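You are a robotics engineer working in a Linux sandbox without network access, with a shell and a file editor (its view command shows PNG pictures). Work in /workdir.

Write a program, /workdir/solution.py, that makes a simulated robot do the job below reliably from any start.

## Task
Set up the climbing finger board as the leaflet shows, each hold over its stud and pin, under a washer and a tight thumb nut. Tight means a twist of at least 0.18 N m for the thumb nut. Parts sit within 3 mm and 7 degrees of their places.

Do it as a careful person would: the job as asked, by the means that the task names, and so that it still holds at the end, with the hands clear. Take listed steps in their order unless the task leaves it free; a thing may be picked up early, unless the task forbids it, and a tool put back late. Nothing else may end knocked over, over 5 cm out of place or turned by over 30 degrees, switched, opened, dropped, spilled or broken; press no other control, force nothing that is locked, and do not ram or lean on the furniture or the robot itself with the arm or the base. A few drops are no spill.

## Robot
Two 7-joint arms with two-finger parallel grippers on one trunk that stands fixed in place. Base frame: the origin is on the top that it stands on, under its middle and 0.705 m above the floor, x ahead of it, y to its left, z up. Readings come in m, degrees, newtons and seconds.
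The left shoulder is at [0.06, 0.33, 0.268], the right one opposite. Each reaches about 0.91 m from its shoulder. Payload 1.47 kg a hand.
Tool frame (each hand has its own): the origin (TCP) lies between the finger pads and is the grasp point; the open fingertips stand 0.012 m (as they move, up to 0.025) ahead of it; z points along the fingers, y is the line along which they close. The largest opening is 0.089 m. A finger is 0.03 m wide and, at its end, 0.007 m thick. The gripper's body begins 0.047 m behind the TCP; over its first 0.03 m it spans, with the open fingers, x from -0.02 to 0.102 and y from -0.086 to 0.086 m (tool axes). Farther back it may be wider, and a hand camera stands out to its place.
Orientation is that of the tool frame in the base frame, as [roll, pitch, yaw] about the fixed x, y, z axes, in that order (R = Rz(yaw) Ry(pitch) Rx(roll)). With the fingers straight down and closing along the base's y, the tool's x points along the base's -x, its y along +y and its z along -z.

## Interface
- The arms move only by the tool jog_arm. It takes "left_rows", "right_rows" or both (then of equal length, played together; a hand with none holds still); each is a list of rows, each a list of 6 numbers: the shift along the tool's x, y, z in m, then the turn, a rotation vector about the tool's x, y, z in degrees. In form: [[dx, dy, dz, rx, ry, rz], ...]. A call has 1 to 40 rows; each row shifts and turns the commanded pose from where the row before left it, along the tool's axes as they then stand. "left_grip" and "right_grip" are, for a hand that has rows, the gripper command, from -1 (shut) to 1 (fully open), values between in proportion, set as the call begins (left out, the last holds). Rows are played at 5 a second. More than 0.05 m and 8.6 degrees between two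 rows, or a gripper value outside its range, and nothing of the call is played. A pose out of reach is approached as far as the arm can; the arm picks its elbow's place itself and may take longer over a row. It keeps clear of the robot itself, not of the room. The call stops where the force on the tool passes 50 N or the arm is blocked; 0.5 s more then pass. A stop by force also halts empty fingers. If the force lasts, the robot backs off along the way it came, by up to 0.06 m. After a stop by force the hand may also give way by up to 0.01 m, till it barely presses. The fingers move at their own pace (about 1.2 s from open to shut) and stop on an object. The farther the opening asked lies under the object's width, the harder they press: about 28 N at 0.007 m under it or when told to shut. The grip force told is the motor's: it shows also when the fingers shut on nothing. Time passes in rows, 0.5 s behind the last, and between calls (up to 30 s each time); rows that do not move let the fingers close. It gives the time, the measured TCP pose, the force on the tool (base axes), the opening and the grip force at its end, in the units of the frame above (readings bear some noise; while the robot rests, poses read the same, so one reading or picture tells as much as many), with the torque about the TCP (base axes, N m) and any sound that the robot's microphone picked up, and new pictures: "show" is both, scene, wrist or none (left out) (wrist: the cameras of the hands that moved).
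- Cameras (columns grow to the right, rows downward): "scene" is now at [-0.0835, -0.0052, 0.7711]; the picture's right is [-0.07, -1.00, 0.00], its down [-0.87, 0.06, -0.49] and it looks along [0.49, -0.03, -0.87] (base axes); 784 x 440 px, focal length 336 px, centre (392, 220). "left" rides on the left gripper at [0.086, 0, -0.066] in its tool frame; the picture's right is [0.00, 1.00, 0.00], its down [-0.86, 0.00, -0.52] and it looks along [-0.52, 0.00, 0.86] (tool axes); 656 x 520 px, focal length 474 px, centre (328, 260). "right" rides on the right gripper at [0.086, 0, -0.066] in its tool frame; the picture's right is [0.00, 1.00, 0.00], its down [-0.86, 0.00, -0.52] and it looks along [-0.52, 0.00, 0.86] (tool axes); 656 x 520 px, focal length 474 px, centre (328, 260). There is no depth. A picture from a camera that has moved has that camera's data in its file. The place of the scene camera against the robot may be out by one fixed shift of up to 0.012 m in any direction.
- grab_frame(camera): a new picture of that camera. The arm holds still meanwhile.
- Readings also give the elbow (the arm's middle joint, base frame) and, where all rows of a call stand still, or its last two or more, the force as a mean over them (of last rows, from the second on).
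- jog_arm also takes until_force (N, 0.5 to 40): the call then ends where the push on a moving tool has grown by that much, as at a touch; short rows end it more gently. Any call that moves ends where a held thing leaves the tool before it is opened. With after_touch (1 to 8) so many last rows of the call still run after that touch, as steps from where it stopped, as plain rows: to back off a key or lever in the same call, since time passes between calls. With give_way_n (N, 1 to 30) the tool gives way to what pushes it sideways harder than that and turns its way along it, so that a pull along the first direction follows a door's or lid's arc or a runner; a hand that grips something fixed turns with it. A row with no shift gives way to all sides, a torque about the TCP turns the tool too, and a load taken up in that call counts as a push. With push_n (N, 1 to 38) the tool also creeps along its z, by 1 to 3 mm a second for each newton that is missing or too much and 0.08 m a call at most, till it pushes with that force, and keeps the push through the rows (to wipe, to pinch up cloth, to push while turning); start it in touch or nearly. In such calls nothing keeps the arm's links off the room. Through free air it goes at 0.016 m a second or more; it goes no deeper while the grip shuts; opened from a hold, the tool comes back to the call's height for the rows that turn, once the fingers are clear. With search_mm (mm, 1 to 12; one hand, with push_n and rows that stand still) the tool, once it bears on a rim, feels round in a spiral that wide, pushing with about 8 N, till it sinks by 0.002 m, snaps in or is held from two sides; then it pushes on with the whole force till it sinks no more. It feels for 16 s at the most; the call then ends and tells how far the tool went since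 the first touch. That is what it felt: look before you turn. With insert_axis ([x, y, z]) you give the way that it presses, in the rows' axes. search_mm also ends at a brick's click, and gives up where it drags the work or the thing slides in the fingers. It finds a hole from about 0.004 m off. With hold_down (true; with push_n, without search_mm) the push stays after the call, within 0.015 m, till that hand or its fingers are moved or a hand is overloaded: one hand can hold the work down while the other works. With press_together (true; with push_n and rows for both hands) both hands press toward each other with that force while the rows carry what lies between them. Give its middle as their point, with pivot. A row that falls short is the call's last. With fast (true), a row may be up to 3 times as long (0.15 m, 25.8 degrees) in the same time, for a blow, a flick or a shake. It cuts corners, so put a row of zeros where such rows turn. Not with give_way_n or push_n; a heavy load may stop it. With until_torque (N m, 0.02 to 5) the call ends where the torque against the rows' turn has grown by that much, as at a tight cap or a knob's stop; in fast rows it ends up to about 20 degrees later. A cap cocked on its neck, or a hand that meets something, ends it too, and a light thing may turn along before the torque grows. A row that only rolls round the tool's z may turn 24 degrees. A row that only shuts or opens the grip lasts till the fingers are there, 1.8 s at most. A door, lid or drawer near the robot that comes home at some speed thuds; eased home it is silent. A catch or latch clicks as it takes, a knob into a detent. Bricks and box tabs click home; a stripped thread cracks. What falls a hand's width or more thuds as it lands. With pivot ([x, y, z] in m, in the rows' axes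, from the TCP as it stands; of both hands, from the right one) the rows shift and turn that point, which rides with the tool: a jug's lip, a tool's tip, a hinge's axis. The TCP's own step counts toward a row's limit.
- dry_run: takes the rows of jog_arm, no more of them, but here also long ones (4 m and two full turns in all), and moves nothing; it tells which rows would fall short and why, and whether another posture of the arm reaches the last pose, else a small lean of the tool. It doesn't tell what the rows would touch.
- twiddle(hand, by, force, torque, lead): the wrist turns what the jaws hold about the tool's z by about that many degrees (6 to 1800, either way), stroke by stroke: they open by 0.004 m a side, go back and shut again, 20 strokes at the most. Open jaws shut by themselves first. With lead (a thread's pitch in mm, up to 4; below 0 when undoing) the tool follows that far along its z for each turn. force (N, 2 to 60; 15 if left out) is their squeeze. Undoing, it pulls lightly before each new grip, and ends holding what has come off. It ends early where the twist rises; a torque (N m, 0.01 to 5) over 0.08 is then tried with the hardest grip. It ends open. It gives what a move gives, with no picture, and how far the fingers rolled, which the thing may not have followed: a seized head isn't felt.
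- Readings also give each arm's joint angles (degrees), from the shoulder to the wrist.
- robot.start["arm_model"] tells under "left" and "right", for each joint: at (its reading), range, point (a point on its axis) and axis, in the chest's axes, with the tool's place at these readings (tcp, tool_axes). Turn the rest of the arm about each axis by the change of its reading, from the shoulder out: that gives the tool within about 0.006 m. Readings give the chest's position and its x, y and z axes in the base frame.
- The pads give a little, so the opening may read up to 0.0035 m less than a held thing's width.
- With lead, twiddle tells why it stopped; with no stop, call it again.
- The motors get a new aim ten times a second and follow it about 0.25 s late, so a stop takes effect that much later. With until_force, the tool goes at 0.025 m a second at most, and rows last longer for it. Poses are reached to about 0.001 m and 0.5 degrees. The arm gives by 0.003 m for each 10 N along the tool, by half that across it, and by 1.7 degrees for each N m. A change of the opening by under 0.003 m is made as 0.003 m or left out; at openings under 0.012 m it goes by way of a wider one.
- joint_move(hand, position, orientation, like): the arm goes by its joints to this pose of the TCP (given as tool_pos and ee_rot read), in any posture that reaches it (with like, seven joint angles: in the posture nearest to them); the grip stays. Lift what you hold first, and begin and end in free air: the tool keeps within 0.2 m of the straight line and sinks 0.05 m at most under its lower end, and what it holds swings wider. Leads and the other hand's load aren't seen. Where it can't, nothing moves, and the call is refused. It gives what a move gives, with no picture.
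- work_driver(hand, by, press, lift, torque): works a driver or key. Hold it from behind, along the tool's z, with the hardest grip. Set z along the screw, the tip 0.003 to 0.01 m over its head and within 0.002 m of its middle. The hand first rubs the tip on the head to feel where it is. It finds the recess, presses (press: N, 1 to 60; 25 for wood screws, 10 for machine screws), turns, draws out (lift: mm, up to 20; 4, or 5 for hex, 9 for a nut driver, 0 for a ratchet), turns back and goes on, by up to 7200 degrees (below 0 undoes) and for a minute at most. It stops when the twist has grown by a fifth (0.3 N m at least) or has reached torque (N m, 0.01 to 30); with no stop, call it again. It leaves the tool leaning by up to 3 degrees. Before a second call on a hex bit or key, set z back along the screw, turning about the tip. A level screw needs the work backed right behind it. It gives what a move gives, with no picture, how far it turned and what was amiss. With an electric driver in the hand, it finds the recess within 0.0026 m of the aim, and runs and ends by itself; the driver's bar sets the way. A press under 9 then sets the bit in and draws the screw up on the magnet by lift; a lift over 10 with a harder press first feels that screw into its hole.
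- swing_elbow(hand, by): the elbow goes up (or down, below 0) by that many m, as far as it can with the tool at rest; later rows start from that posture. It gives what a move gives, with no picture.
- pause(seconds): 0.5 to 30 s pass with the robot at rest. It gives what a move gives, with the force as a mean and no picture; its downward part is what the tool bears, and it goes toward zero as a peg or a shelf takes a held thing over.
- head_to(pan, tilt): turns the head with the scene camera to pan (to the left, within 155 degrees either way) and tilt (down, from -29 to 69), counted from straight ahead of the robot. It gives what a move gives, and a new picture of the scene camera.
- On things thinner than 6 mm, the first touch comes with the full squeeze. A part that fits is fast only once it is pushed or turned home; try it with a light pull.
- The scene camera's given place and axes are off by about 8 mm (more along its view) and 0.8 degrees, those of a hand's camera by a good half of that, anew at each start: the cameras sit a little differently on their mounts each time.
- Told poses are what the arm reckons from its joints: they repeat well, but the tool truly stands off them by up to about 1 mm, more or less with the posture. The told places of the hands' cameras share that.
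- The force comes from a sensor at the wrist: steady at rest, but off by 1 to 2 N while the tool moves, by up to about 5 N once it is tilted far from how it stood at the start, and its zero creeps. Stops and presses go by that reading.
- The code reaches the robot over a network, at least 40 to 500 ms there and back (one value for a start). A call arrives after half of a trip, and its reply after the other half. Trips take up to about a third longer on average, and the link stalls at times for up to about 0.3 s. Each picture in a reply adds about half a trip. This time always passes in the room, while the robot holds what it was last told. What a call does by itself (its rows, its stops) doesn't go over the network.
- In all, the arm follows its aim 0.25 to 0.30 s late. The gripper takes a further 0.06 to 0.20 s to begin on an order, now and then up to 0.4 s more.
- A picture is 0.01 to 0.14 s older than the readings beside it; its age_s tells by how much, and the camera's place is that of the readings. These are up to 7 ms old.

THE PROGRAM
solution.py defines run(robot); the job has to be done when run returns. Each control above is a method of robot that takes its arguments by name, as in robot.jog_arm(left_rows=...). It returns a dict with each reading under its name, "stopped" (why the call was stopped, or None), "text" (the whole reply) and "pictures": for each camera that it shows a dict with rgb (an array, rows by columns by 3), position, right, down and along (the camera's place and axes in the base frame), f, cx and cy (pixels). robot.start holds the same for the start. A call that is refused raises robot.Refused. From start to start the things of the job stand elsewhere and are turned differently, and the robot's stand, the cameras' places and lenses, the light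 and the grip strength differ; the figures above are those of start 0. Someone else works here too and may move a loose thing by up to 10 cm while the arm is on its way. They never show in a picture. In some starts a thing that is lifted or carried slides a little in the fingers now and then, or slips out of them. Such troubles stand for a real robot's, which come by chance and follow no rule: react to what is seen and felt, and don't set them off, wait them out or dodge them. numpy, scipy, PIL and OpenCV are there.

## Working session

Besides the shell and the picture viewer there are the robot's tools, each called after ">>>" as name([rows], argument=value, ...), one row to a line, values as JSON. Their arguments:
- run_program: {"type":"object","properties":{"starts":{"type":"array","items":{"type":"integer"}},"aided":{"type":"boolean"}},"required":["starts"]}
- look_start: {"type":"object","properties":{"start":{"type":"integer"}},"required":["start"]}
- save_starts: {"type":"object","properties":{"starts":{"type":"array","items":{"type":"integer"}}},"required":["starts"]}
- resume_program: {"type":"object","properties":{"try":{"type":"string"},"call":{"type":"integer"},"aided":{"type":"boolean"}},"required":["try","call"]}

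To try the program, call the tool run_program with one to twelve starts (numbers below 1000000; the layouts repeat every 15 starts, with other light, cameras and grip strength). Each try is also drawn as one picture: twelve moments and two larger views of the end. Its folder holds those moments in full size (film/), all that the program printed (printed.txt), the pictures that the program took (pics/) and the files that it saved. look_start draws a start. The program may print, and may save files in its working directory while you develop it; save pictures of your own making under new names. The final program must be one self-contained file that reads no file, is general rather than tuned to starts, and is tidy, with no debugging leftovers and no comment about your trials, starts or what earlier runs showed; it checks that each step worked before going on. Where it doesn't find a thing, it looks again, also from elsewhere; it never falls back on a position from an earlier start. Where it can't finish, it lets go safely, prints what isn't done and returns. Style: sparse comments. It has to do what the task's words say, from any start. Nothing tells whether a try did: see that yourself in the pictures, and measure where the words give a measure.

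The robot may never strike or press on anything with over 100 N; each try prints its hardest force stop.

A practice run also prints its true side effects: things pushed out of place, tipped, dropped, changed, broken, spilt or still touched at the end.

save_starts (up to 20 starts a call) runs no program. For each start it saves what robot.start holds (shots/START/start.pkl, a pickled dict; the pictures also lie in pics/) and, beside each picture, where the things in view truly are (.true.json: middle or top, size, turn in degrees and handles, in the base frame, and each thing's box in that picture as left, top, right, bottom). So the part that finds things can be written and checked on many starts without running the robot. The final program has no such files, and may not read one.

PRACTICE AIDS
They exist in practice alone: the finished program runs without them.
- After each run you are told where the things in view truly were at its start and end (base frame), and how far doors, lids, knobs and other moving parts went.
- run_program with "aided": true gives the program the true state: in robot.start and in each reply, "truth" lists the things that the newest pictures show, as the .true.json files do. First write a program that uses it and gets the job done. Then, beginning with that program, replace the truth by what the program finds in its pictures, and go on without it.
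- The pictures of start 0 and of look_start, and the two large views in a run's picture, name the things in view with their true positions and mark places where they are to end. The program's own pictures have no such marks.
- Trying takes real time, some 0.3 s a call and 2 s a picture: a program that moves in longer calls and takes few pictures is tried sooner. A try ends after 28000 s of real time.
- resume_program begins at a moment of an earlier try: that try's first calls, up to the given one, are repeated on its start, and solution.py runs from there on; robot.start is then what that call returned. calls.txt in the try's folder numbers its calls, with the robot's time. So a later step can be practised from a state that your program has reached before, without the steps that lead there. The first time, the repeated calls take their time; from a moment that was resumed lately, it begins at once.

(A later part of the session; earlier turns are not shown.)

```bash
cd /workdir && cat src/j_job.py
```

```text
# ---------------------------------------------------------------- doing the job

PITCH = 1.25    # mm
TIGHT = 0.27    # N m
SQUEEZE = 10 * MM
ATTEMPTS = 12


def entry_level(shape):
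    """The height at which a part first meets what it goes on or into."""
    return BOARD_TOP if shape is PEG else DOWEL_TOP if shape in RUNGS.values() else STUD_TOP


def lined_up(shape, T, goal):
    """The goal; for a round part that is at T, with the spin that it has."""
    return pose(swing(T[:3, 2], goal[:3, 2]) @ T[:3, :3], goal[:3, 3]) if shape.round else goal


def sits_at(shape, T, goal):
    """Whether a part at T is at the goal; a nut may be anywhere on its thread."""
    off = inv(goal) @ T
    turned = angle_between(off[:3, 2], UP) if shape.round else turn_between(off, np.eye(4))
    if shape.reversible:
        turned = min(turned, 180 - turned)
    x, y, z = apply(off, shape.middle) - shape.middle
    return turned < 6 and np.hypot(x, y) < 2.7 * MM and -2.5 * MM < z < 2.5 * MM + NUT_START * (shape is NUT)


def seen_at(shape, goal, views):
    """The part's pose, if the pictures show such a part at the goal."""
    guesses = [goal @ flat_pose(0, 0, 0, spin) for spin in ((0, 10, 20) if shape is NUT else (0,))]
    tilt = 0.5 if shape in RUNGS.values() else 3
    found = best_fit(shape, guesses, views, doubts=(2, 2, 2, tilt, tilt, 10), reaches=(8, 5, 3, 2))
    note('seen_at', shape.name, show(inv(goal) @ found.pose), 'sc %.2f h %.2f seen %.2f' % (found.score, found.holes, found.seen))  #D
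    near = np.abs(apply(found.pose, shape.middle) - apply(goal, shape.middle))[2] < 2.5 * MM
    return found.pose if found.score > 0.5 and near and sits_at(shape, found.pose, goal) else None


class Job(Bench):
    def __init__(self, robot):
        super().__init__(robot)
        self.done = {}    # the part of each finished step

    def on_board(self, part):
        return self.room.on_board(part.middle)

    def plan_with(self, parts, make):
        """The best plan that make(planner, limit) gives for one of the parts, with the nearer arm if it can."""
        nearest = self.nearest_arm(parts[0].middle)
        for arm in (nearest, nearest.other):
            arm.other.park()
            best = None
            for stretch, good_enough in ((False, 4), (True, 7.5)):
                for part in parts:
                    if not best or best.cost > good_enough:
                        best = make(Planner(self.room, arm, part, stretch), best.cost if best else np.inf) or best
            if best:
                return best
        return None

    def plan_aside(self, parts, away_from=None):
        """A plan that sets one of the parts down upright or, as a step toward that, on its side."""
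        def make(planner, limit):
            on_side = (25 if planner.part.moved else 5, 90)
            return planner.aside(righting_tilts(planner.part.shape) + [on_side], away_from, limit)

        return self.plan_with(parts, make)

    def choose(self, shape, target):
        """The next move toward the target: straight there, by way of a better grasp, or to clear the way."""
        others = [part for kind in STOCK if kind is not shape for part in self.loose(kind)]
        for stray in filter(self.on_board, others):
            plan = self.plan_aside([stray], apply(self.room.board, target[:3, 3]))
            if plan:
                return plan
        reach = lambda part: np.linalg.norm(self.nearest_arm(part.middle).kin.shoulder[:2] - part.middle[:2])
        parts = sorted(self.loose(shape),
                       key=lambda part: reach(part) - 0.3 * abs(part.pose[2, 2]) + 0.1 * len(part.failures))
        for group in filter(None, (list(filter(self.on_board, parts)), parts)):
            plan = self.plan_with(group, lambda planner, limit: planner.direct(target, limit))
            if plan and not plan.part.moved:
                planner = Planner(self.room, plan.arm, plan.part)
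                plan = planner.aside(righting_tilts(shape), limit=plan.cost - 2.5) or plan
            plan = plan or self.plan_aside(group)
            if plan:
                return plan
        crowding = [(other.solid.gap(part.middle) - 0.6 * other.middle[2], other, part)
                    for part in parts for other in others + parts if other is not part and part.studied]
        for gap, other, part in sorted(crowding, key=lambda entry: entry[0]):
            plan = gap < 0.07 and self.plan_aside([other], part.middle)
            if plan:
                return plan
        for part in parts:
            part.doubted = part.studied = True
        raise Trouble(f"no grasp reaches the {shape.name}")

    def look_past_pegs(self, arm):
        """A picture without the places where a peg in the board could be taken for the one that is handled."""
        view = arm.look()
        for part in self.room.parts:
            if part.placed and part.shape is PEG:
                view.cover(PEG.bodies, part.pose)
        return view

    def track(self, part, views):
        """Refines the part's pose from close by, and checks that the last picture still shows it there."""
        shape = part.shape
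        found = refit(shape, part.pose, views, (3, 3, 0.6, 6, 6, 8), (12, 8, 5, 3, 2))
        last = fit(shape, found.pose, views[-1:], (0.5, 0.5, 0.5, 2, 2, 2), reaches=(3, 2))
        moved = np.linalg.norm(apply(found.pose, shape.middle) - part.middle)
        note('track', part.shape.name, show(found.pose), 'sc %.2f h %.2f seen %.2f last %.2f moved %.1f turn %.1f' % (found.score, found.holes, found.seen, last.score, moved * 1e3, turn_between(found.pose, part.pose)))  #D
        if last.score < 0.33 or moved > (5 if found.convincing else 2.5) * MM:
            raise Trouble(f"the {shape.name} is not where it was")
        part.move(lined_up(shape, part.pose, found.pose) if shape in (WASHER, PEG) else found.pose)

    def pick(self, plan):
        arm, part = plan.arm, plan.part
        self.take_turn(arm)
        planned, middle = part.pose @ plan.tool, part.middle
        arm.go(arm.raised(planned), [planned])
        hemmed_in, views = arm.elbow_gap(planned) < 0.02, []

        def aim():
            """Close to the leaflet the tool is only shifted, as a slight turn can throw the elbow about."""
            views.append(arm.look())
            self.track(part, views)
            return shifted(planned, part.middle - middle) if hemmed_in else part.pose @ plan.tool

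        T = aim()
        top = apply(part.pose, part.shape.points)[:, 2].max()
        near = shifted(T, approach(T) * (top + 6 * MM - fingertips(T, plan.width)[:, 2].min()))
        arm.must_jog(near, step=0.005, opening=plan.opening, until_force=6)
        T, unloaded = aim(), arm.force
        way = approach(T) * distance(T, near)
        arm.must_jog(shifted(T, way), T, step=0.003, until_force=6)
        arm.set_opening(plan.width - SQUEEZE)
        note('closed %.1f of %.1f' % (arm.opening * 1e3, plan.width * 1e3), 'F', arm.force, show(inv(T) @ arm.tcp))  #D
        if not -5 * MM < arm.opening - plan.width < 3 * MM:
            arm.set_opening(plan.opening)
            raise Trouble(f"the fingers missed the {part.shape.name}")
        gripped = arm.tcp
        arm.load, arm.grip = part, pose(p=(inv(gripped) @ T)[:3, 3] * (1, 0, 1)) @ inv(plan.tool)
        for _ in range(3):
            if arm.jog(shifted(gripped, way), step=0.003, until_force=6) or unloaded[2] - arm.force[2] > 3:
                break
        note('lifted', arm.force - unloaded)  #D
        if unloaded[2] - arm.force[2] > 3 or distance(arm.tcp, gripped) < 5 * MM:
            arm.jog(gripped, step=0.003)
            self.let_go(arm, plan.opening)
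            raise Trouble(f"the {part.shape.name} does not come free")
        arm.rise()

    def sight_load(self, arm, view):
        """Sees how the part sits in the fingers, where it may have slid, most likely downward."""
        shape, up, across = arm.load.shape, approach(arm.tcp), arm.tcp[:3, 1]
        axes, spin = np.c_[np.cross(across, up), across, up], 1 if shape.round else 4
        held, back = arm.tcp @ arm.grip @ pose(p=shape.middle), pose(p=-shape.middle)
        slides = [nudged(held, np.r_[axes @ (x, 0, z) * MM, across * np.radians(tilt)]) @ back
                  for x, z in ((0, 0), (0, -3), (0, -7), (-5, 0), (5, 0)) for tilt in (-12, 0, 12)]
        fits = [fit(shape, held @ back, [view], (1, 0.4, 0.5, 1, 3, spin), axes)]
        fits += [fit(shape, T, [view], (0.5, 0.4, 2, 1.5, 8, spin), axes) for T in slides]

        def belief(found):
            x, _, z = (apply(found.pose, shape.middle) - held[:3, 3]) @ axes / MM
            return found.merit - 0.05 * abs(x) - max(0.04 * z, -0.012 * z) - 0.003 * turn_between(found.pose, held)

        found = max(fits, key=lambda f: belief(f) + 0.03 * (f is fits[0]))
        for f in {fits[0]: 0, found: 0}: note('in hand', shape.name, (apply(f.pose, shape.middle) - held[:3, 3]) @ axes * 1e3, np.degrees(rotvec(f.pose[:3, :3] @ held[:3, :3].T)) @ axes, 'sc %.2f h %.2f seen %.2f open %.1f' % (f.score, f.holes, f.seen, arm.opening * 1e3))  #D
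        if found.convincing or found is fits[0] and found.score > 0.4:
            arm.grip = inv(arm.tcp) @ found.pose
        arm.load.move(arm.tcp @ arm.grip)

    def tool_for(self, arm, goal, above=0.0):
        return shifted(lined_up(arm.load.shape, arm.tcp @ arm.grip, goal), UP * above) @ inv(arm.grip)

    def bring(self, plan, above):
        """Carries the part to about that height over its goal."""
        arm, T = plan.arm, plan.goal @ plan.tool
        arm.go(arm.raised(T, arm.load, arm.grip), [T])
        if not arm.jog(shifted(T, UP * above), step=0.005, until_force=4):
            arm.must_jog(shifted(arm.tcp, UP * 0.006))

    def let_go(self, arm, opening):
        part, arm.load = arm.load, None
        part.move(arm.tcp @ arm.grip)
        part.doubted = True
        arm.set_opening(opening)
        arm.must_jog(shifted(arm.tcp, approach(arm.tcp) * 0.03), step=0.006)

    def set_aside(self, plan):
        arm = plan.arm
        self.bring(plan, 0.012)
        self.sight_load(arm, arm.look())
        arm.jog(self.tool_for(arm, plan.goal, 0.012), until_force=4)
        arm.jog(self.tool_for(arm, plan.goal, -2 * MM), step=0.0012, until_force=3)
        plan.part.moved = True
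        self.let_go(arm, plan.release)

    def feel_way(self, arm, free_force, free_torque):
        """Leans lightly on what the part has met and yields to the push of the chamfers. Returns whether it sank."""
        shape, top, square = arm.load.shape, arm.tcp[2, 3], 0
        firm = 2 if shape is WASHER else 3.5
        for _ in range(14):
            push, lever = arm.force - free_force, apply(arm.tcp @ arm.grip, shape.middle) - arm.tcp[:3, 3]
            sideways = np.linalg.norm(push[:2])
            twist = 0 if shape.round else (arm.torque - free_torque - np.cross(lever, push))[2]
            note('feel', push, 'tw %.3f' % twist, (arm.tcp @ arm.grip)[:3, 3] * 1e3)  #D
            if top - arm.tcp[2, 3] > 2.5 * MM and push[2] < firm:
                return True
            square += push[2] > firm and sideways < 0.2 * push[2] and abs(twist) < 0.02
            if square > 2:
                break
            shift = np.r_[push[:2] * min(0.5, 0.8 / (sideways + 0.01)), np.clip(0.5 * (push[2] - 1.5 * firm), -0.8, 1)]
            spin = np.radians(np.clip(8 * twist, -0.7, 0.7)) * UP
            arm.play([nudged(arm.tcp, np.r_[shift * MM - np.cross(spin, lever), spin])], rest=3)
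        return False

    def press_home(self, arm, level):
        """Pushes the part straight down to the level, feeling its way in where it catches."""
        washer = arm.load.shape is WASHER
        arm.play([], rest=3)
        free, left = (arm.force, arm.torque), lambda: (arm.tcp @ arm.grip)[2, 3] - level
        for _ in range(4):
            arm.jog(shifted(arm.tcp, -UP * (left() + 2 * MM * (not washer))), step=0.0016,
                    until_force=2.5 if washer else 5)
            note('left %.1f' % (left() * 1e3), 'F', arm.force, show(arm.tcp @ arm.grip))  #D
            if left() < 2 * MM or not self.feel_way(arm, *free):
                break
        return left() < (8 if arm.load.shape is PEG else 3.2) * MM

    def mount(self, plan):
        arm, shape, room = plan.arm, plan.part.shape, self.room
        place = inv(room.board) @ plan.goal
        above = entry_level(shape) - apply(place, shape.points)[:, 2].min() + 4 * MM
        self.bring(plan, above)
        for ahead, aside in ((0, 0), (2.2, 0), (-2.2, 0), (0, 0), (0, 2.2), (0, -2.2), (4.2, 0), (-4.2, 0)):
            view = self.look_past_pegs(arm)
            self.sight_load(arm, view)
            self.follow_board([view])
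            across = unit(arm.tcp[:3, 1] * (1, 1, 0))
            goal = shifted(room.board @ place, (np.cross(across, UP) * ahead + across * aside) * MM)
            if self.board_doubted:
                raise Trouble("the finger board is not where it was")
            if min(room.hand_gaps(self.tool_for(arm, room.board @ place), (arm.opening,), arm.load)) < -1.5 * MM:
                raise Trouble(f"the {shape.name} has slid too far in the fingers")
            for _ in range(2):
                if distance(arm.tcp, self.tool_for(arm, goal, above)) > 0.5 * MM:
                    arm.play([self.tool_for(arm, goal, above)], step=0.002, rest=1, until_force=6)
            note('aimed', show(inv(shifted(goal, UP * above)) @ arm.tcp @ arm.grip))  #D
            start = arm.tcp
            if self.press_home(arm, goal[2, 3]) and (shape is not WASHER or self.still_level(arm)):
                return self.let_go(arm, plan.release)
            arm.must_jog(shifted(arm.tcp, UP * (start[2, 3] - arm.tcp[2, 3])), step=0.004)
        raise Trouble(f"the {shape.name} does not go home")

    def still_level(self, arm):
        """A washer that met the stud with its face has been tipped in the fingers."""
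        found = fit(WASHER, arm.tcp @ arm.grip, [arm.look()], (1, 1, 1, 3, 3, 1), reaches=(6, 4, 2.5, 2))
        note('level', show(inv(arm.tcp @ arm.grip) @ found.pose), 'sc %.2f h %.2f' % (found.score, found.holes))  #D
        return found.score > 0.5

    def confirm(self, arm, shape, target):
        """The part's pose if the hand's camera shows it at its place on the board while the hand rises."""
        views = [self.look_past_pegs(arm)]
        arm.rise()
        views.append(self.look_past_pegs(arm))
        self.follow_board(views)
        return seen_at(shape, self.room.board @ target, views)

    def straddle(self, nut, target):
        """Sets open fingers beside two flats of a nut, with the arm free to turn it; returns that arm.

        The elbow wanders while the wrist turns, so the arm that stands farther from the leaflet comes first.
        """
        def way(arm, pinch):
            T = nut.pose @ pinch.tool(0, 0, pinch.depths[0])
            then = [T @ pose(turn(2, roll)) for roll in (0, 60, 120, 180, 210)]
            return arm.best_posture(arm.raised(T), then)[1], then

        for arm in sorted(self.arms, key=lambda arm: -self.room.leaflet_gap(arm.kin.shoulder)):
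            arm.other.park()
            arm.rise()
            cost, then = min((way(arm, pinch) for pinch in pinches(NUT)[:12]), key=lambda option: option[0])
            if cost < np.inf:
                arm.go(arm.raised(then[0]), then)
                self.follow_board([arm.look()])
                off = ((self.room.board @ target)[:3, 3] - nut.pose[:3, 3]) * (1, 1, 0)
                nut.move(shifted(nut.pose, off))
                arm.must_jog(shifted(then[0], off), step=0.005, opening=0.044, until_force=6)
                note('straddle', arm.hand, arm.q, show(arm.tcp), off * 1e3)  #D
                return arm
        raise Trouble("no arm can turn the thumb nut")

    def twist(self, arm, by):
        """Turns the nut between the fingers; returns how far, and whether it stopped at the full torque."""
        rolled = arm.call("twiddle", hand=arm.hand, by=by, lead=PITCH, torque=TIGHT)["fingers rolled"] or 0
        return rolled, "torque asked for" in (arm.stopped or "")

    def screw(self, nut, target):
        """Turns a nut down its stud; returns whether it is tight on its washer."""
        arm = self.straddle(nut, target)
        seat = self.room.board @ target
        grip, turned, tight = inv(arm.tcp) @ nut.pose, 0.0, False
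        needed = (nut.pose[2, 3] - seat[2, 3]) / MM / PITCH * 360
        while not tight and turned < needed + 900:
            rolled, stalled = self.twist(arm, 600)
            turned += max(rolled, 30)
            if stalled:
                rolled, stalled = self.twist(arm, 120)
                turned, tight = turned + rolled, stalled and rolled < 60
            nut.move(lined_up(NUT, arm.tcp @ grip, shifted(seat, UP * max(needed - turned, 0) / 360 * PITCH * MM)))
            note('turned %.0f of %.0f' % (turned, needed), arm.q, 'gap %.1f' % (arm.gaps(arm.q[None], True)[0] * 1e3), show(arm.tcp))  #D
            if not tight and arm.gaps(arm.q[None], True)[0] < 0.012:
                break
        jammed = tight and turned < needed - 600
        if jammed:
            arm.call("twiddle", hand=arm.hand, by=-max(turned, 90), lead=-PITCH, force=40)
            arm.set_opening(0.044)
        arm.must_jog(shifted(arm.tcp, UP * 0.03), step=0.006)
        seen, again = self.confirm(arm, NUT, target) is not None, nut.tightened
        nut.tightened = tight and not jammed
        return nut.tightened and (seen or again)

    def recover(self):
        """Empties the hands and takes them out from among the parts."""
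        for arm in self.arms:
            for _ in range(3):
                try:
                    arm.rise()
                    plan = arm.load and Planner(self.room, arm, arm.load).unload()
                    if plan:
                        self.set_aside(plan)
                    if not arm.load:
                        break
                except Trouble as trouble:
                    note('RECOVER', trouble)  #D
                    continue
            if arm.load:
                arm.jog(shifted(arm.tcp, -UP * arm.tcp[2, 3]), step=0.004, until_force=4)
                self.let_go(arm, arm.opening + 8 * MM)

    def fetch(self, shape, target):
        """Makes one move toward the target; returns the part if it is then seen there."""
        plan = self.choose(shape, target)
        arm, part, grasp = plan.arm, plan.part, plan.part.pose @ plan.tool
        note('PLAN', part.shape.name, plan.mounts, arm.hand, 'cost %.1f' % plan.cost, show(grasp), '->', show(plan.goal @ plan.tool), 'open %.0f' % (plan.opening * 1e3))  #D
        try:
            self.pick(plan)
            if not plan.mounts:
                return self.set_aside(plan)
            self.mount(plan)
        except Trouble:
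            part.doubted = True
            part.failures.append(grasp)
            raise
        T = self.confirm(arm, shape, shifted(target, UP * NUT_START * (shape is NUT)))
        if T is None:
            return None
        part.move(T)
        return part

    def attempt(self, shape, target):
        """Returns the part once it is at the target for good."""
        self.find_doubted()
        self.hunt(shape)
        if not self.loose(shape):
            raise Lost(f"a {shape.name} is nowhere to be seen")
        there = [part for part in self.loose(shape) if sits_at(shape, part.pose, self.room.board @ target)]
        part = there[0] if there else self.fetch(shape, target)
        if not part:
            return None
        if shape is NUT:
            part.move(lined_up(NUT, part.pose, flat_pose(*part.pose[:3, 3])))
            part.doubted = True
            if not self.screw(part, target):
                return None
        part.move(lined_up(shape, flat_pose(0, 0, 0, heading(part.pose[:, 0])), self.room.board @ target))
        part.placed, part.doubted = True, False
        return part

    def persist(self, action, attempts):
        """The action's first result, or None; the hands are cleared after each attempt that goes wrong."""
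        for left in reversed(range(attempts)):
            try:
                result = action()
            except Trouble as trouble:
                note('TROUBLE', trouble)  #D
                if isinstance(trouble, Lost) or not left:
                    raise
                self.recover()
                continue
            if result:
                return result
        return None

    def do_step(self, k):
        shape, target = self.steps[k]
        part = self.persist(lambda: self.attempt(shape, target), ATTEMPTS)
        if not part:
            raise Lost(f"the {shape.name} could not be put in place")
        self.done[k] = part

    def inspect(self):
        """Looks the board over, and reopens the step of each rung or peg that is not seen at its place."""
        views = self.persist(self.survey_board, 3)
        for k, part in list(self.done.items()):
            if (part.shape is PEG or part.shape in RUNGS.values()) and seen_at(part.shape, part.pose, views) is None:
                part.placed, part.doubted = False, True
                del self.done[k]

    def build(self):
        for k in range(len(self.steps)):
            if k not in self.done:
                save_state(self, f'state{k}.pkl'); note('STEP', k)  #D
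                self.do_step(k)

    def work(self):
        self.persist(self.survey, 3)
        self.build()
        self.inspect()
        self.build()

    def withdraw(self):
        self.recover()
        for arm in self.arms:
            arm.park()

    def undone(self):
        if not self.steps:
            return "the whole set-up"
        left = [shape.name for k, (shape, _) in enumerate(self.steps) if k not in self.done]
        return ", ".join(left) or "the last check"


def run(robot):
    job = Job(robot)
    try:
        job.work()
    except Exception as trouble:
        print(f"Stopped: {trouble}. Not done: {job.undone()}.")
        import traceback; note(traceback.format_exc())  #D
    try:
        job.withdraw()
    except Trouble as trouble:
        print(f"The arms are not parked: {trouble}.")
    save_state(job)  #D
```

```bash
cd /workdir && cat src/g_arm.py
```

```text
# ---------------------------------------------------------------- moving an arm

STILL = [0.0] * 6
MARGIN = 3 * MM
SELF_MARGIN = 10 * MM
WANDER = 6    # degrees by which the arm may change its posture of its own accord in one row
FINE_WRIST = np.arange(-171.0, 172, 0.75)


def grip_for(opening):
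    return float(np.clip(2 * opening / FULL_OPENING - 1, -1, 1))


class Arm:
    def __init__(self, robot, hand, room):
        self.robot, self.hand, self.room = robot, hand, room
        self.kin = Kinematics(hand, robot.start)
        room.feet += [Solid(piece, flat_pose(*self.kin.shoulder[:2], 0)) for piece in ARM_FOOT]
        self.other = None
        self.mount, self.calibrated = MOUNT, False
        self.load, self.grip = None, None    # the part in the fingers and its pose in the tool's frame
        self.asked = FULL_OPENING
        self.refused = []    # postures to which no way was found
        self.chance = np.random.default_rng(0)
        self.read(robot.start)

    def read(self, reply):
        get = lambda name: np.array(reply[f"{self.hand}_{name}"], float)
        self.tcp = pose(Rotation.from_euler("xyz", get("ee_rot"), degrees=True).as_matrix(), get("tool_pos"))
        self.q, self.force, self.torque = get("joint angles"), get("wrist_force"), get("ft_torque")
        self.opening = float(get("grip_width"))
        self.stopped = reply["stopped"]
        self.text = reply["text"]  #D

    def call(self, control, **arguments):
        try:
            reply = getattr(self.robot, control)(**arguments)
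        except self.robot.Refused as refusal:
            raise Refusal(f"{control} was refused: {refusal}")
        self.read(reply)
        if self.load and self.opening < self.asked + 1.5 * MM:
            part, self.load = self.load, None
            part.move(shifted(self.tcp @ self.grip, -UP * max((self.tcp @ self.grip)[2, 3] - BOARD_TOP, 0)))
            part.doubted = True
            raise Trouble(f"the {part.shape.name} slipped out of the fingers")
        return reply

    def look(self):
        return View(self.robot.grab_frame(camera=self.hand)["pictures"][self.hand], self)

    def rows(self, start, end, step):
        spin = rotvec(start[:3, :3].T @ end[:3, :3])
        n = int(max(distance(start, end) / step, np.degrees(np.linalg.norm(spin)) / 8)) + 1
        shift = (end[:3, 3] - start[:3, 3]) / n
        axes = start[:3, :3] @ Rotation.from_rotvec(np.outer(np.arange(n) / n, spin)).as_matrix()
        return [np.r_[R.T @ shift, np.degrees(spin) / n].tolist() for R in axes]

    def elbow_gap(self, T):
        """How far the upper arm and the elbow would at worst stay from the leaflet after one row to T."""
        kin = self.kin
        q = kin.follow(self.q[None], T)[:, -1]
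        wander = np.linalg.svd(kin.jacobian(*kin.frames(q))[0])[0][:, -1] * WANDER
        gaps = self.room.leaflet_gap(kin.balls(q + [wander, -wander])) - kin.radius
        return gaps[:, kin.around_elbow].min()

    def jog(self, *poses, **options):
        """Straight moves through the poses. Returns whether they ran to their end."""
        if poses and min(map(self.elbow_gap, [self.tcp, *poses])) < 0.04:
            return all(self.creep(T, **options) for T in poses)
        return self.play(poses, **options)

    def creep(self, T, step=0.03, **options):
        """Goes to T one row at a time, as the elbow may sink onto the leaflet in a call with more."""
        turning = turn_between(self.tcp, T)
        count = int(max(distance(self.tcp, T) / min(4 * step, 0.012), turning / 3)) + 1
        for left in range(count, 0, -1):
            way = np.r_[T[:3, 3] - self.tcp[:3, 3], rotvec(T[:3, :3] @ self.tcp[:3, :3].T) * (turning > 1)]
            goal = nudged(self.tcp, way / left)
            if not self.clear_elbow(goal):
                self.stopped = "its elbow would touch the leaflet"
                return False
            if not self.play([goal], **options):
                return False
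            note('hemmed', self.q, 'gap %.1f real %.1f' % (self.elbow_gap(self.tcp) * 1e3, (self.room.leaflet_gap(self.kin.balls(self.q[None])) - self.kin.radius)[:, self.kin.around_elbow].min() * 1e3), 'z %.1f' % (self.tcp[2, 3] * 1e3))  #D
        return True

    def clear_elbow(self, goal):
        """Raises the elbow if need be, and returns whether a row to the goal is then safe."""
        for _ in range(8):
            if self.elbow_gap(goal) < 0.022 and self.kin.slack(self.q) > LIMIT_SLACK:
                self.call("swing_elbow", hand=self.hand, by=0.03)
            here = self.elbow_gap(self.tcp)
            if self.elbow_gap(goal) >= min(2 * MM, here):
                return True
            if here < 2 * MM:
                break
            self.play([shifted(self.tcp, UP * 0.5 * MM)])    # the elbow swings in steps; try from another posture
            note('shaken', self.q)  #D
        return False

    def play(self, poses, step=0.03, opening=None, rest=0, **options):
        rows, last = [], self.tcp
        for T in poses:
            rows += self.rows(last, T, step)
            last = T
        rows += [STILL] * rest
        if opening is not None:
            self.asked, options[f"{self.hand}_grip"] = opening, grip_for(opening)
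        for k in range(0, len(rows), 40):
            self.call("jog_arm", **{f"{self.hand}_rows": rows[k:k + 40]}, **options)
            if self.stopped:
                break
        return not self.stopped and distance(self.tcp, last) < 6 * MM and turn_between(self.tcp, last) < 3

    def must_jog(self, *poses, **options):
        if not self.jog(*poses, **options):
            raise Trouble(f"the {self.hand} arm fell short: {self.stopped}")

    def set_opening(self, opening):
        self.jog(opening=opening, rest=1)

    def fence(self):
        """Keeps the first joint out of the range in which the shoulder's housing would graze the leaflet."""
        kin, angles = self.kin, np.arange(*self.kin.limits[0])
        balls = kin.balls(np.outer(angles, np.eye(7)[0]))[:, kin.link <= 1]
        grazing = angles[(self.room.clearance(balls) - kin.radius[kin.link <= 1]).min(1) < 0.013]
        kin.limits[0] = (grazing[grazing < self.q[0]].max(initial=kin.limits[0, 0]),
                         grazing[grazing > self.q[0]].min(initial=kin.limits[0, 1]))

    def gaps(self, Q, low=False):
        """The least clearance of each posture. The arm stays above all parts, unless it is to work low."""
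        kin, room = self.kin, self.room
        B, r, link = kin.balls(Q), kin.radius, kin.link
        far, hand = link >= 3, link == 7
        if low:
            arm = far & ~hand
            near = np.minimum(B[:, arm, 2], room.gap(B[:, arm], room.slabs + room.things(self.load), 0.09))
            gap = np.minimum((near - r[arm]).min(1), (room.clearance(B[:, ~hand]) - r[~hand]).min(1))
        else:
            arm, lowest = far, (B[:, far, 2] - r[far]).min(1)
            if self.load:
                p, R = kin.frames(Q)
                held = apply(self.grip, self.load.shape.points)
                lowest = np.minimum(lowest, p[:, 7, 2] + (R[:, 7, 2] @ held.T).min(1))
            gap = np.minimum(0.012 + 3 * (lowest - PARTS_HEIGHT), (room.clearance(B) - r).min(1))
        gap = np.minimum(gap, (room.headroom(B[:, arm]) - r[arm]).min(1) + 0.02)
        outer = link >= 4
        gap = np.minimum(gap, B[:, outer, 0].min(1) + 0.2)
        column = to_segment(B[:, outer], kin.shoulder * [1, 1, 0], kin.shoulder) - 0.055
        gap = np.minimum(gap, (column - r[outer]).min(1) - SELF_MARGIN)
        for near, away in ((link <= 2, link >= 5), (link == 3, hand)):
            apart = np.linalg.norm(B[:, near, None][:, ::2] - B[:, None, away][:, :, ::2], axis=-1)
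            gap = np.minimum(gap, (apart - r[near, None][::2] - r[away][::2]).min((1, 2)) - SELF_MARGIN)
        theirs = cKDTree(self.other.kin.balls(self.other.q[None])[0])
        apart = theirs.query(B[:, link >= 2], distance_upper_bound=0.25)[0]
        return np.minimum(gap, (apart - r[link >= 2] - 0.07).min(1))

    def strain(self, Q, gap):
        """How much a posture is to be avoided."""
        bend = Q[..., 5]
        wrist = np.maximum(25 - bend, 0) + 40 * (bend < 0) + np.maximum(bend - 130, 0)
        tight = sum(np.maximum(below - gap, 0) * rate for below, rate in ((0.036, 20), (0.022, 150), (0.012, 400)))
        return (tight + wrist * 0.02 + np.maximum(25 - self.kin.slack(Q), 0) * 0.05
                + np.maximum(np.abs(Q[..., 1]) - 70, 0) * 0.02)

    def trace(self, Q, goals, low=True, steps=4):
        """Where straight moves through the goals lead from each of the postures, and the worst strain on the way."""
        cost = np.zeros(len(Q))
        for goal in goals:
            path = self.kin.follow(Q, goal, steps)
            gap = self.gaps(path.reshape(-1, 7), low).reshape(path.shape[:2])
            reached = np.linalg.norm(self.kin.frames(path[:, -1])[0][:, 7] - goal[:3, 3], axis=1) < MM
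            ok = reached & (gap.min(1) >= MARGIN) & (self.kin.slack(path).min(1) > 1)
            strain = self.strain(path, gap).max(1) + np.abs(np.diff(path, axis=1)).max((1, 2)) * 0.01
            cost = np.maximum(cost, np.where(ok, strain, np.inf))
            Q = path[:, -1]
        return Q, cost

    def barred(self, Q):
        return np.any([np.abs(Q - q).max(1) < 14 for q in self.refused], 0)

    def rated(self, Q, low=False):
        gap = self.gaps(Q, low)
        return np.where((gap < MARGIN) | (self.kin.slack(Q) < 1) | self.barred(Q), np.inf, self.strain(Q, gap))

    def best_posture(self, T, then=()):
        """The easiest posture at T from which the straight moves `then` stay clear, and its cost."""
        way = lambda Q: np.linalg.norm(Q - self.q, axis=1) * 0.004
        Q = self.kin.postures(T)
        if 0 < len(Q) < 120:
            Q = self.kin.postures(T, FINE_WRIST)
        if not len(Q):
            return None, np.inf
        cost = self.rated(Q)
        keep = np.argsort(cost + way(Q))[:24]
        Q, cost = Q[keep], cost[keep]
        if then and cost[0] < np.inf:
            cost = np.maximum(cost, self.trace(Q, then)[1])
            ends = self.kin.postures(then[-1], FINE_WRIST) if cost.min() > 2.5 else []
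            if len(ends):
                ends = ends[np.argsort(self.rated(ends, True))[:12]]
                starts, back = self.trace(ends, [*then[-2::-1], T], steps=8)
                back = np.max([back, self.rated(starts), self.rated(ends, True)], 0)
                Q, cost = np.vstack([Q, starts]), np.r_[cost, back]
        k = (cost + way(Q)).argmin()
        return Q[k], (cost + way(Q))[k]

    def route(self, goal):
        """Joint-space waypoints to the goal, with as much room around the arm as can be had."""
        ends = self.gaps(np.array([self.q, goal]))

        def free(a, b):
            Q = np.linspace(a, b, int(np.abs(b - a).max() / 3) + 2)
            need = np.full(len(Q), leeway)
            for end, gap in zip((self.q, goal), ends):
                need = np.minimum(need, gap - MM + np.abs(Q - end).max(1) * leeway / 50)
            return np.all(self.gaps(Q) >= need) and not np.any(self.barred(Q) & (np.abs(Q - self.q).max(1) > 28))

        def lifted(q, by):
            return self.kin.follow(q[None], shifted(self.kin.tool(q), UP * by), 3)[0, -1]

        ways = ([[goal]] + [[lifted((self.q + goal) / 2, by), goal] for by in (0.03, 0.07)]
                + [[lifted(self.q, by), lifted(goal, by), goal] for by in (0.04, 0.09, 0.15)])
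        for leeway in (0.02, 0.011, 0.005):
            for way in ways:
                if self.kin.slack(np.array(way)).min() > 0.9 and all(map(free, [self.q] + way, way)):
                    return way
            way = self.explore(goal, free)
            if way:
                return way
        self.refused.append(goal)
        raise Refusal(f"no free way for the {self.hand} arm")

    def explore(self, goal, free):
        """A way found by growing trees of postures from both ends, or None."""
        trees = [([self.q], [-1]), ([goal], [-1])]
        low, high = self.kin.limits.T + [[15], [-15]]

        def grow(tree, target, reach):
            k = np.linalg.norm(np.array(tree[0]) - target, axis=1).argmin()
            step = target - tree[0][k]
            new = tree[0][k] + step * min(1, reach / (np.abs(step).max() + 1e-9))
            if not free(tree[0][k], new):
                return None
            tree[0].append(new)
            tree[1].append(k)
            return new

        def branch(tree):
            k, nodes = len(tree[0]) - 1, []
            while k >= 0:
                nodes.append(tree[0][k])
                k = tree[1][k]
            return nodes

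        for n in range(600):
            middle = self.q + (goal - self.q) * self.chance.random()
            middle[1] *= self.chance.random()
            sample = np.clip(middle + self.chance.normal(size=7) * (10 + n / 8), low, high)
            new = grow(trees[n % 2], sample, self.chance.choice((15, 50)))
            if new is not None and grow(trees[1 - n % 2], new, 400) is not None:
                nodes = branch(trees[0])[::-1] + branch(trees[1])[1:]
                way, k = [], 0
                while k < len(nodes) - 1:
                    k = next(j for j in range(len(nodes) - 1, k, -1) if j == k + 1 or free(nodes[k], nodes[j]))
                    way.append(nodes[k])
                return way
        return None

    def legs(self, a, b):
        """Splits a joint move so that the tool stays near the straight line in each piece."""
        p = self.kin.frames(np.linspace(a, b, 15))[0][:, 7]
        astray = to_segment(p, p[0], p[-1] + 1e-9).max() > 0.1 or p[:, 2].min() < min(p[0, 2], p[-1, 2]) - 0.03
        if astray or np.abs(b - a).max() > 150:
            return self.legs(a, (a + b) / 2) + self.legs((a + b) / 2, b)
        return [b]

    def joint_leg(self, a, b, splits=2):
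        T = self.kin.tool(b)
        angles = Rotation.from_matrix(T[:3, :3]).as_euler("xyz", degrees=True)
        try:
            self.call("joint_move", hand=self.hand, position=T[:3, 3].tolist(), orientation=angles.tolist(),
                      like=b.tolist())
        except Refusal:
            note('refused leg', splits, self.q, b, show(T), 'gap %.1f' % (self.gaps(b[None])[0] * 1e3))  #D
            if not splits:
                self.refused.append(b)
                raise
            self.joint_leg(a, (a + b) / 2, splits - 1)
            return self.joint_leg((a + b) / 2, b, splits - 1)
        if self.stopped or np.abs(self.q - b).max() > 30:
            raise Trouble(f"the {self.hand} arm left its way: {self.stopped}")

    def travel(self, goal):
        last = self.q
        for waypoint in self.route(goal):
            for q in self.legs(last, waypoint):
                self.joint_leg(last, q)
                last = q

    def go(self, T, then=()):
        """Goes to T above the parts, straight if that leaves the arm well placed for the moves `then`."""
        q, cost = self.best_posture(T, then)
        path = self.kin.follow(self.q[None], T, 16)[0]
        gap = self.gaps(path)
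        smooth = np.abs(np.diff(path, axis=0)).max() < 14 and self.kin.slack(path).min() > 20
        if smooth and gap.min() > min(gap[0], gap[-1], 0.02) - MM and gap[-1] >= MARGIN:
            strain = max(self.strain(path[-1], gap[-1]), self.trace(path[-1:], then)[1][0])
            if strain < cost + 0.2 and distance(self.kin.tool(path[-1]), T) < MM:
                return self.must_jog(T, step=0.025 if self.load else 0.045)
        for _ in range(3):
            if not np.isfinite(cost):
                break
            try:
                return self.travel(q)
            except Refusal:
                q, cost = self.best_posture(T, then)
        raise Trouble(f"no posture of the {self.hand} arm reaches {np.round(T[:3, 3], 3)}")

    def raised(self, T, load=None, grip=None):
        """T lifted until the hand, and a part in it, are above all other parts."""
        hand = self.kin.link == 7
        lowest = (apply(T, self.kin.centre[hand])[:, 2] - self.kin.radius[hand]).min()
        if load:
            lowest = min(lowest, apply(T @ grip, load.shape.points)[:, 2].min())
        return shifted(T, UP * max(PARTS_HEIGHT + 0.008 - lowest, 0))

    def rise(self):
        T = self.raised(self.tcp, self.load, self.grip)
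        if distance(T, self.tcp) > MM:
            self.must_jog(T, step=0.02)

    def viewpoint(self, target, reach, bearing, slant, roll):
        """Tool pose from which the camera, `slant` off the plumb line toward the bearing, looks at the target."""
        sight = swing(UP, turn(2, bearing) @ turn(1, slant) @ UP) @ hand_down(roll)
        camera = pose(sight @ turn(2, 90) @ turn(0, -7), target - reach * sight[:, 2])
        return camera @ inv(self.mount)

    def observe(self, target, reach, stations, rolls=range(0, 360, 30)):
        """A picture of the target from the easiest of the stations (bearing, slant), or None."""
        options = [self.viewpoint(target, reach, *station, roll) for station in stations for roll in rolls]
        options.sort(key=lambda T: turn_between(T, self.tcp) + 300 * distance(T, self.tcp))
        best, least, found = None, np.inf, 0
        for T in options:
            cost = self.best_posture(T)[1]
            found += np.isfinite(cost)
            if cost < least:
                best, least = T, cost
            if least < 0.5 or found >= 6 and least < 2.5:
                break
        if best is None:
            return None
        self.go(best)
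        return self.look()

    def park(self):
        """Out of the other arm's way, high over the side of the bench."""
        side = np.sign(self.kin.shoulder[1])
        place = self.kin.shoulder + (0.36, 0.18 * side, 0.1)
        if np.linalg.norm(self.tcp[:3, 3] - place) > 0.02:
            self.rise()
            yaw = heading(self.tcp[:, 0])
            self.go(min((pose(hand_down(yaw + more), place) for more in (0, 60, -60, 120, -120, 180)),
                        key=lambda T: self.best_posture(T)[1]))
```

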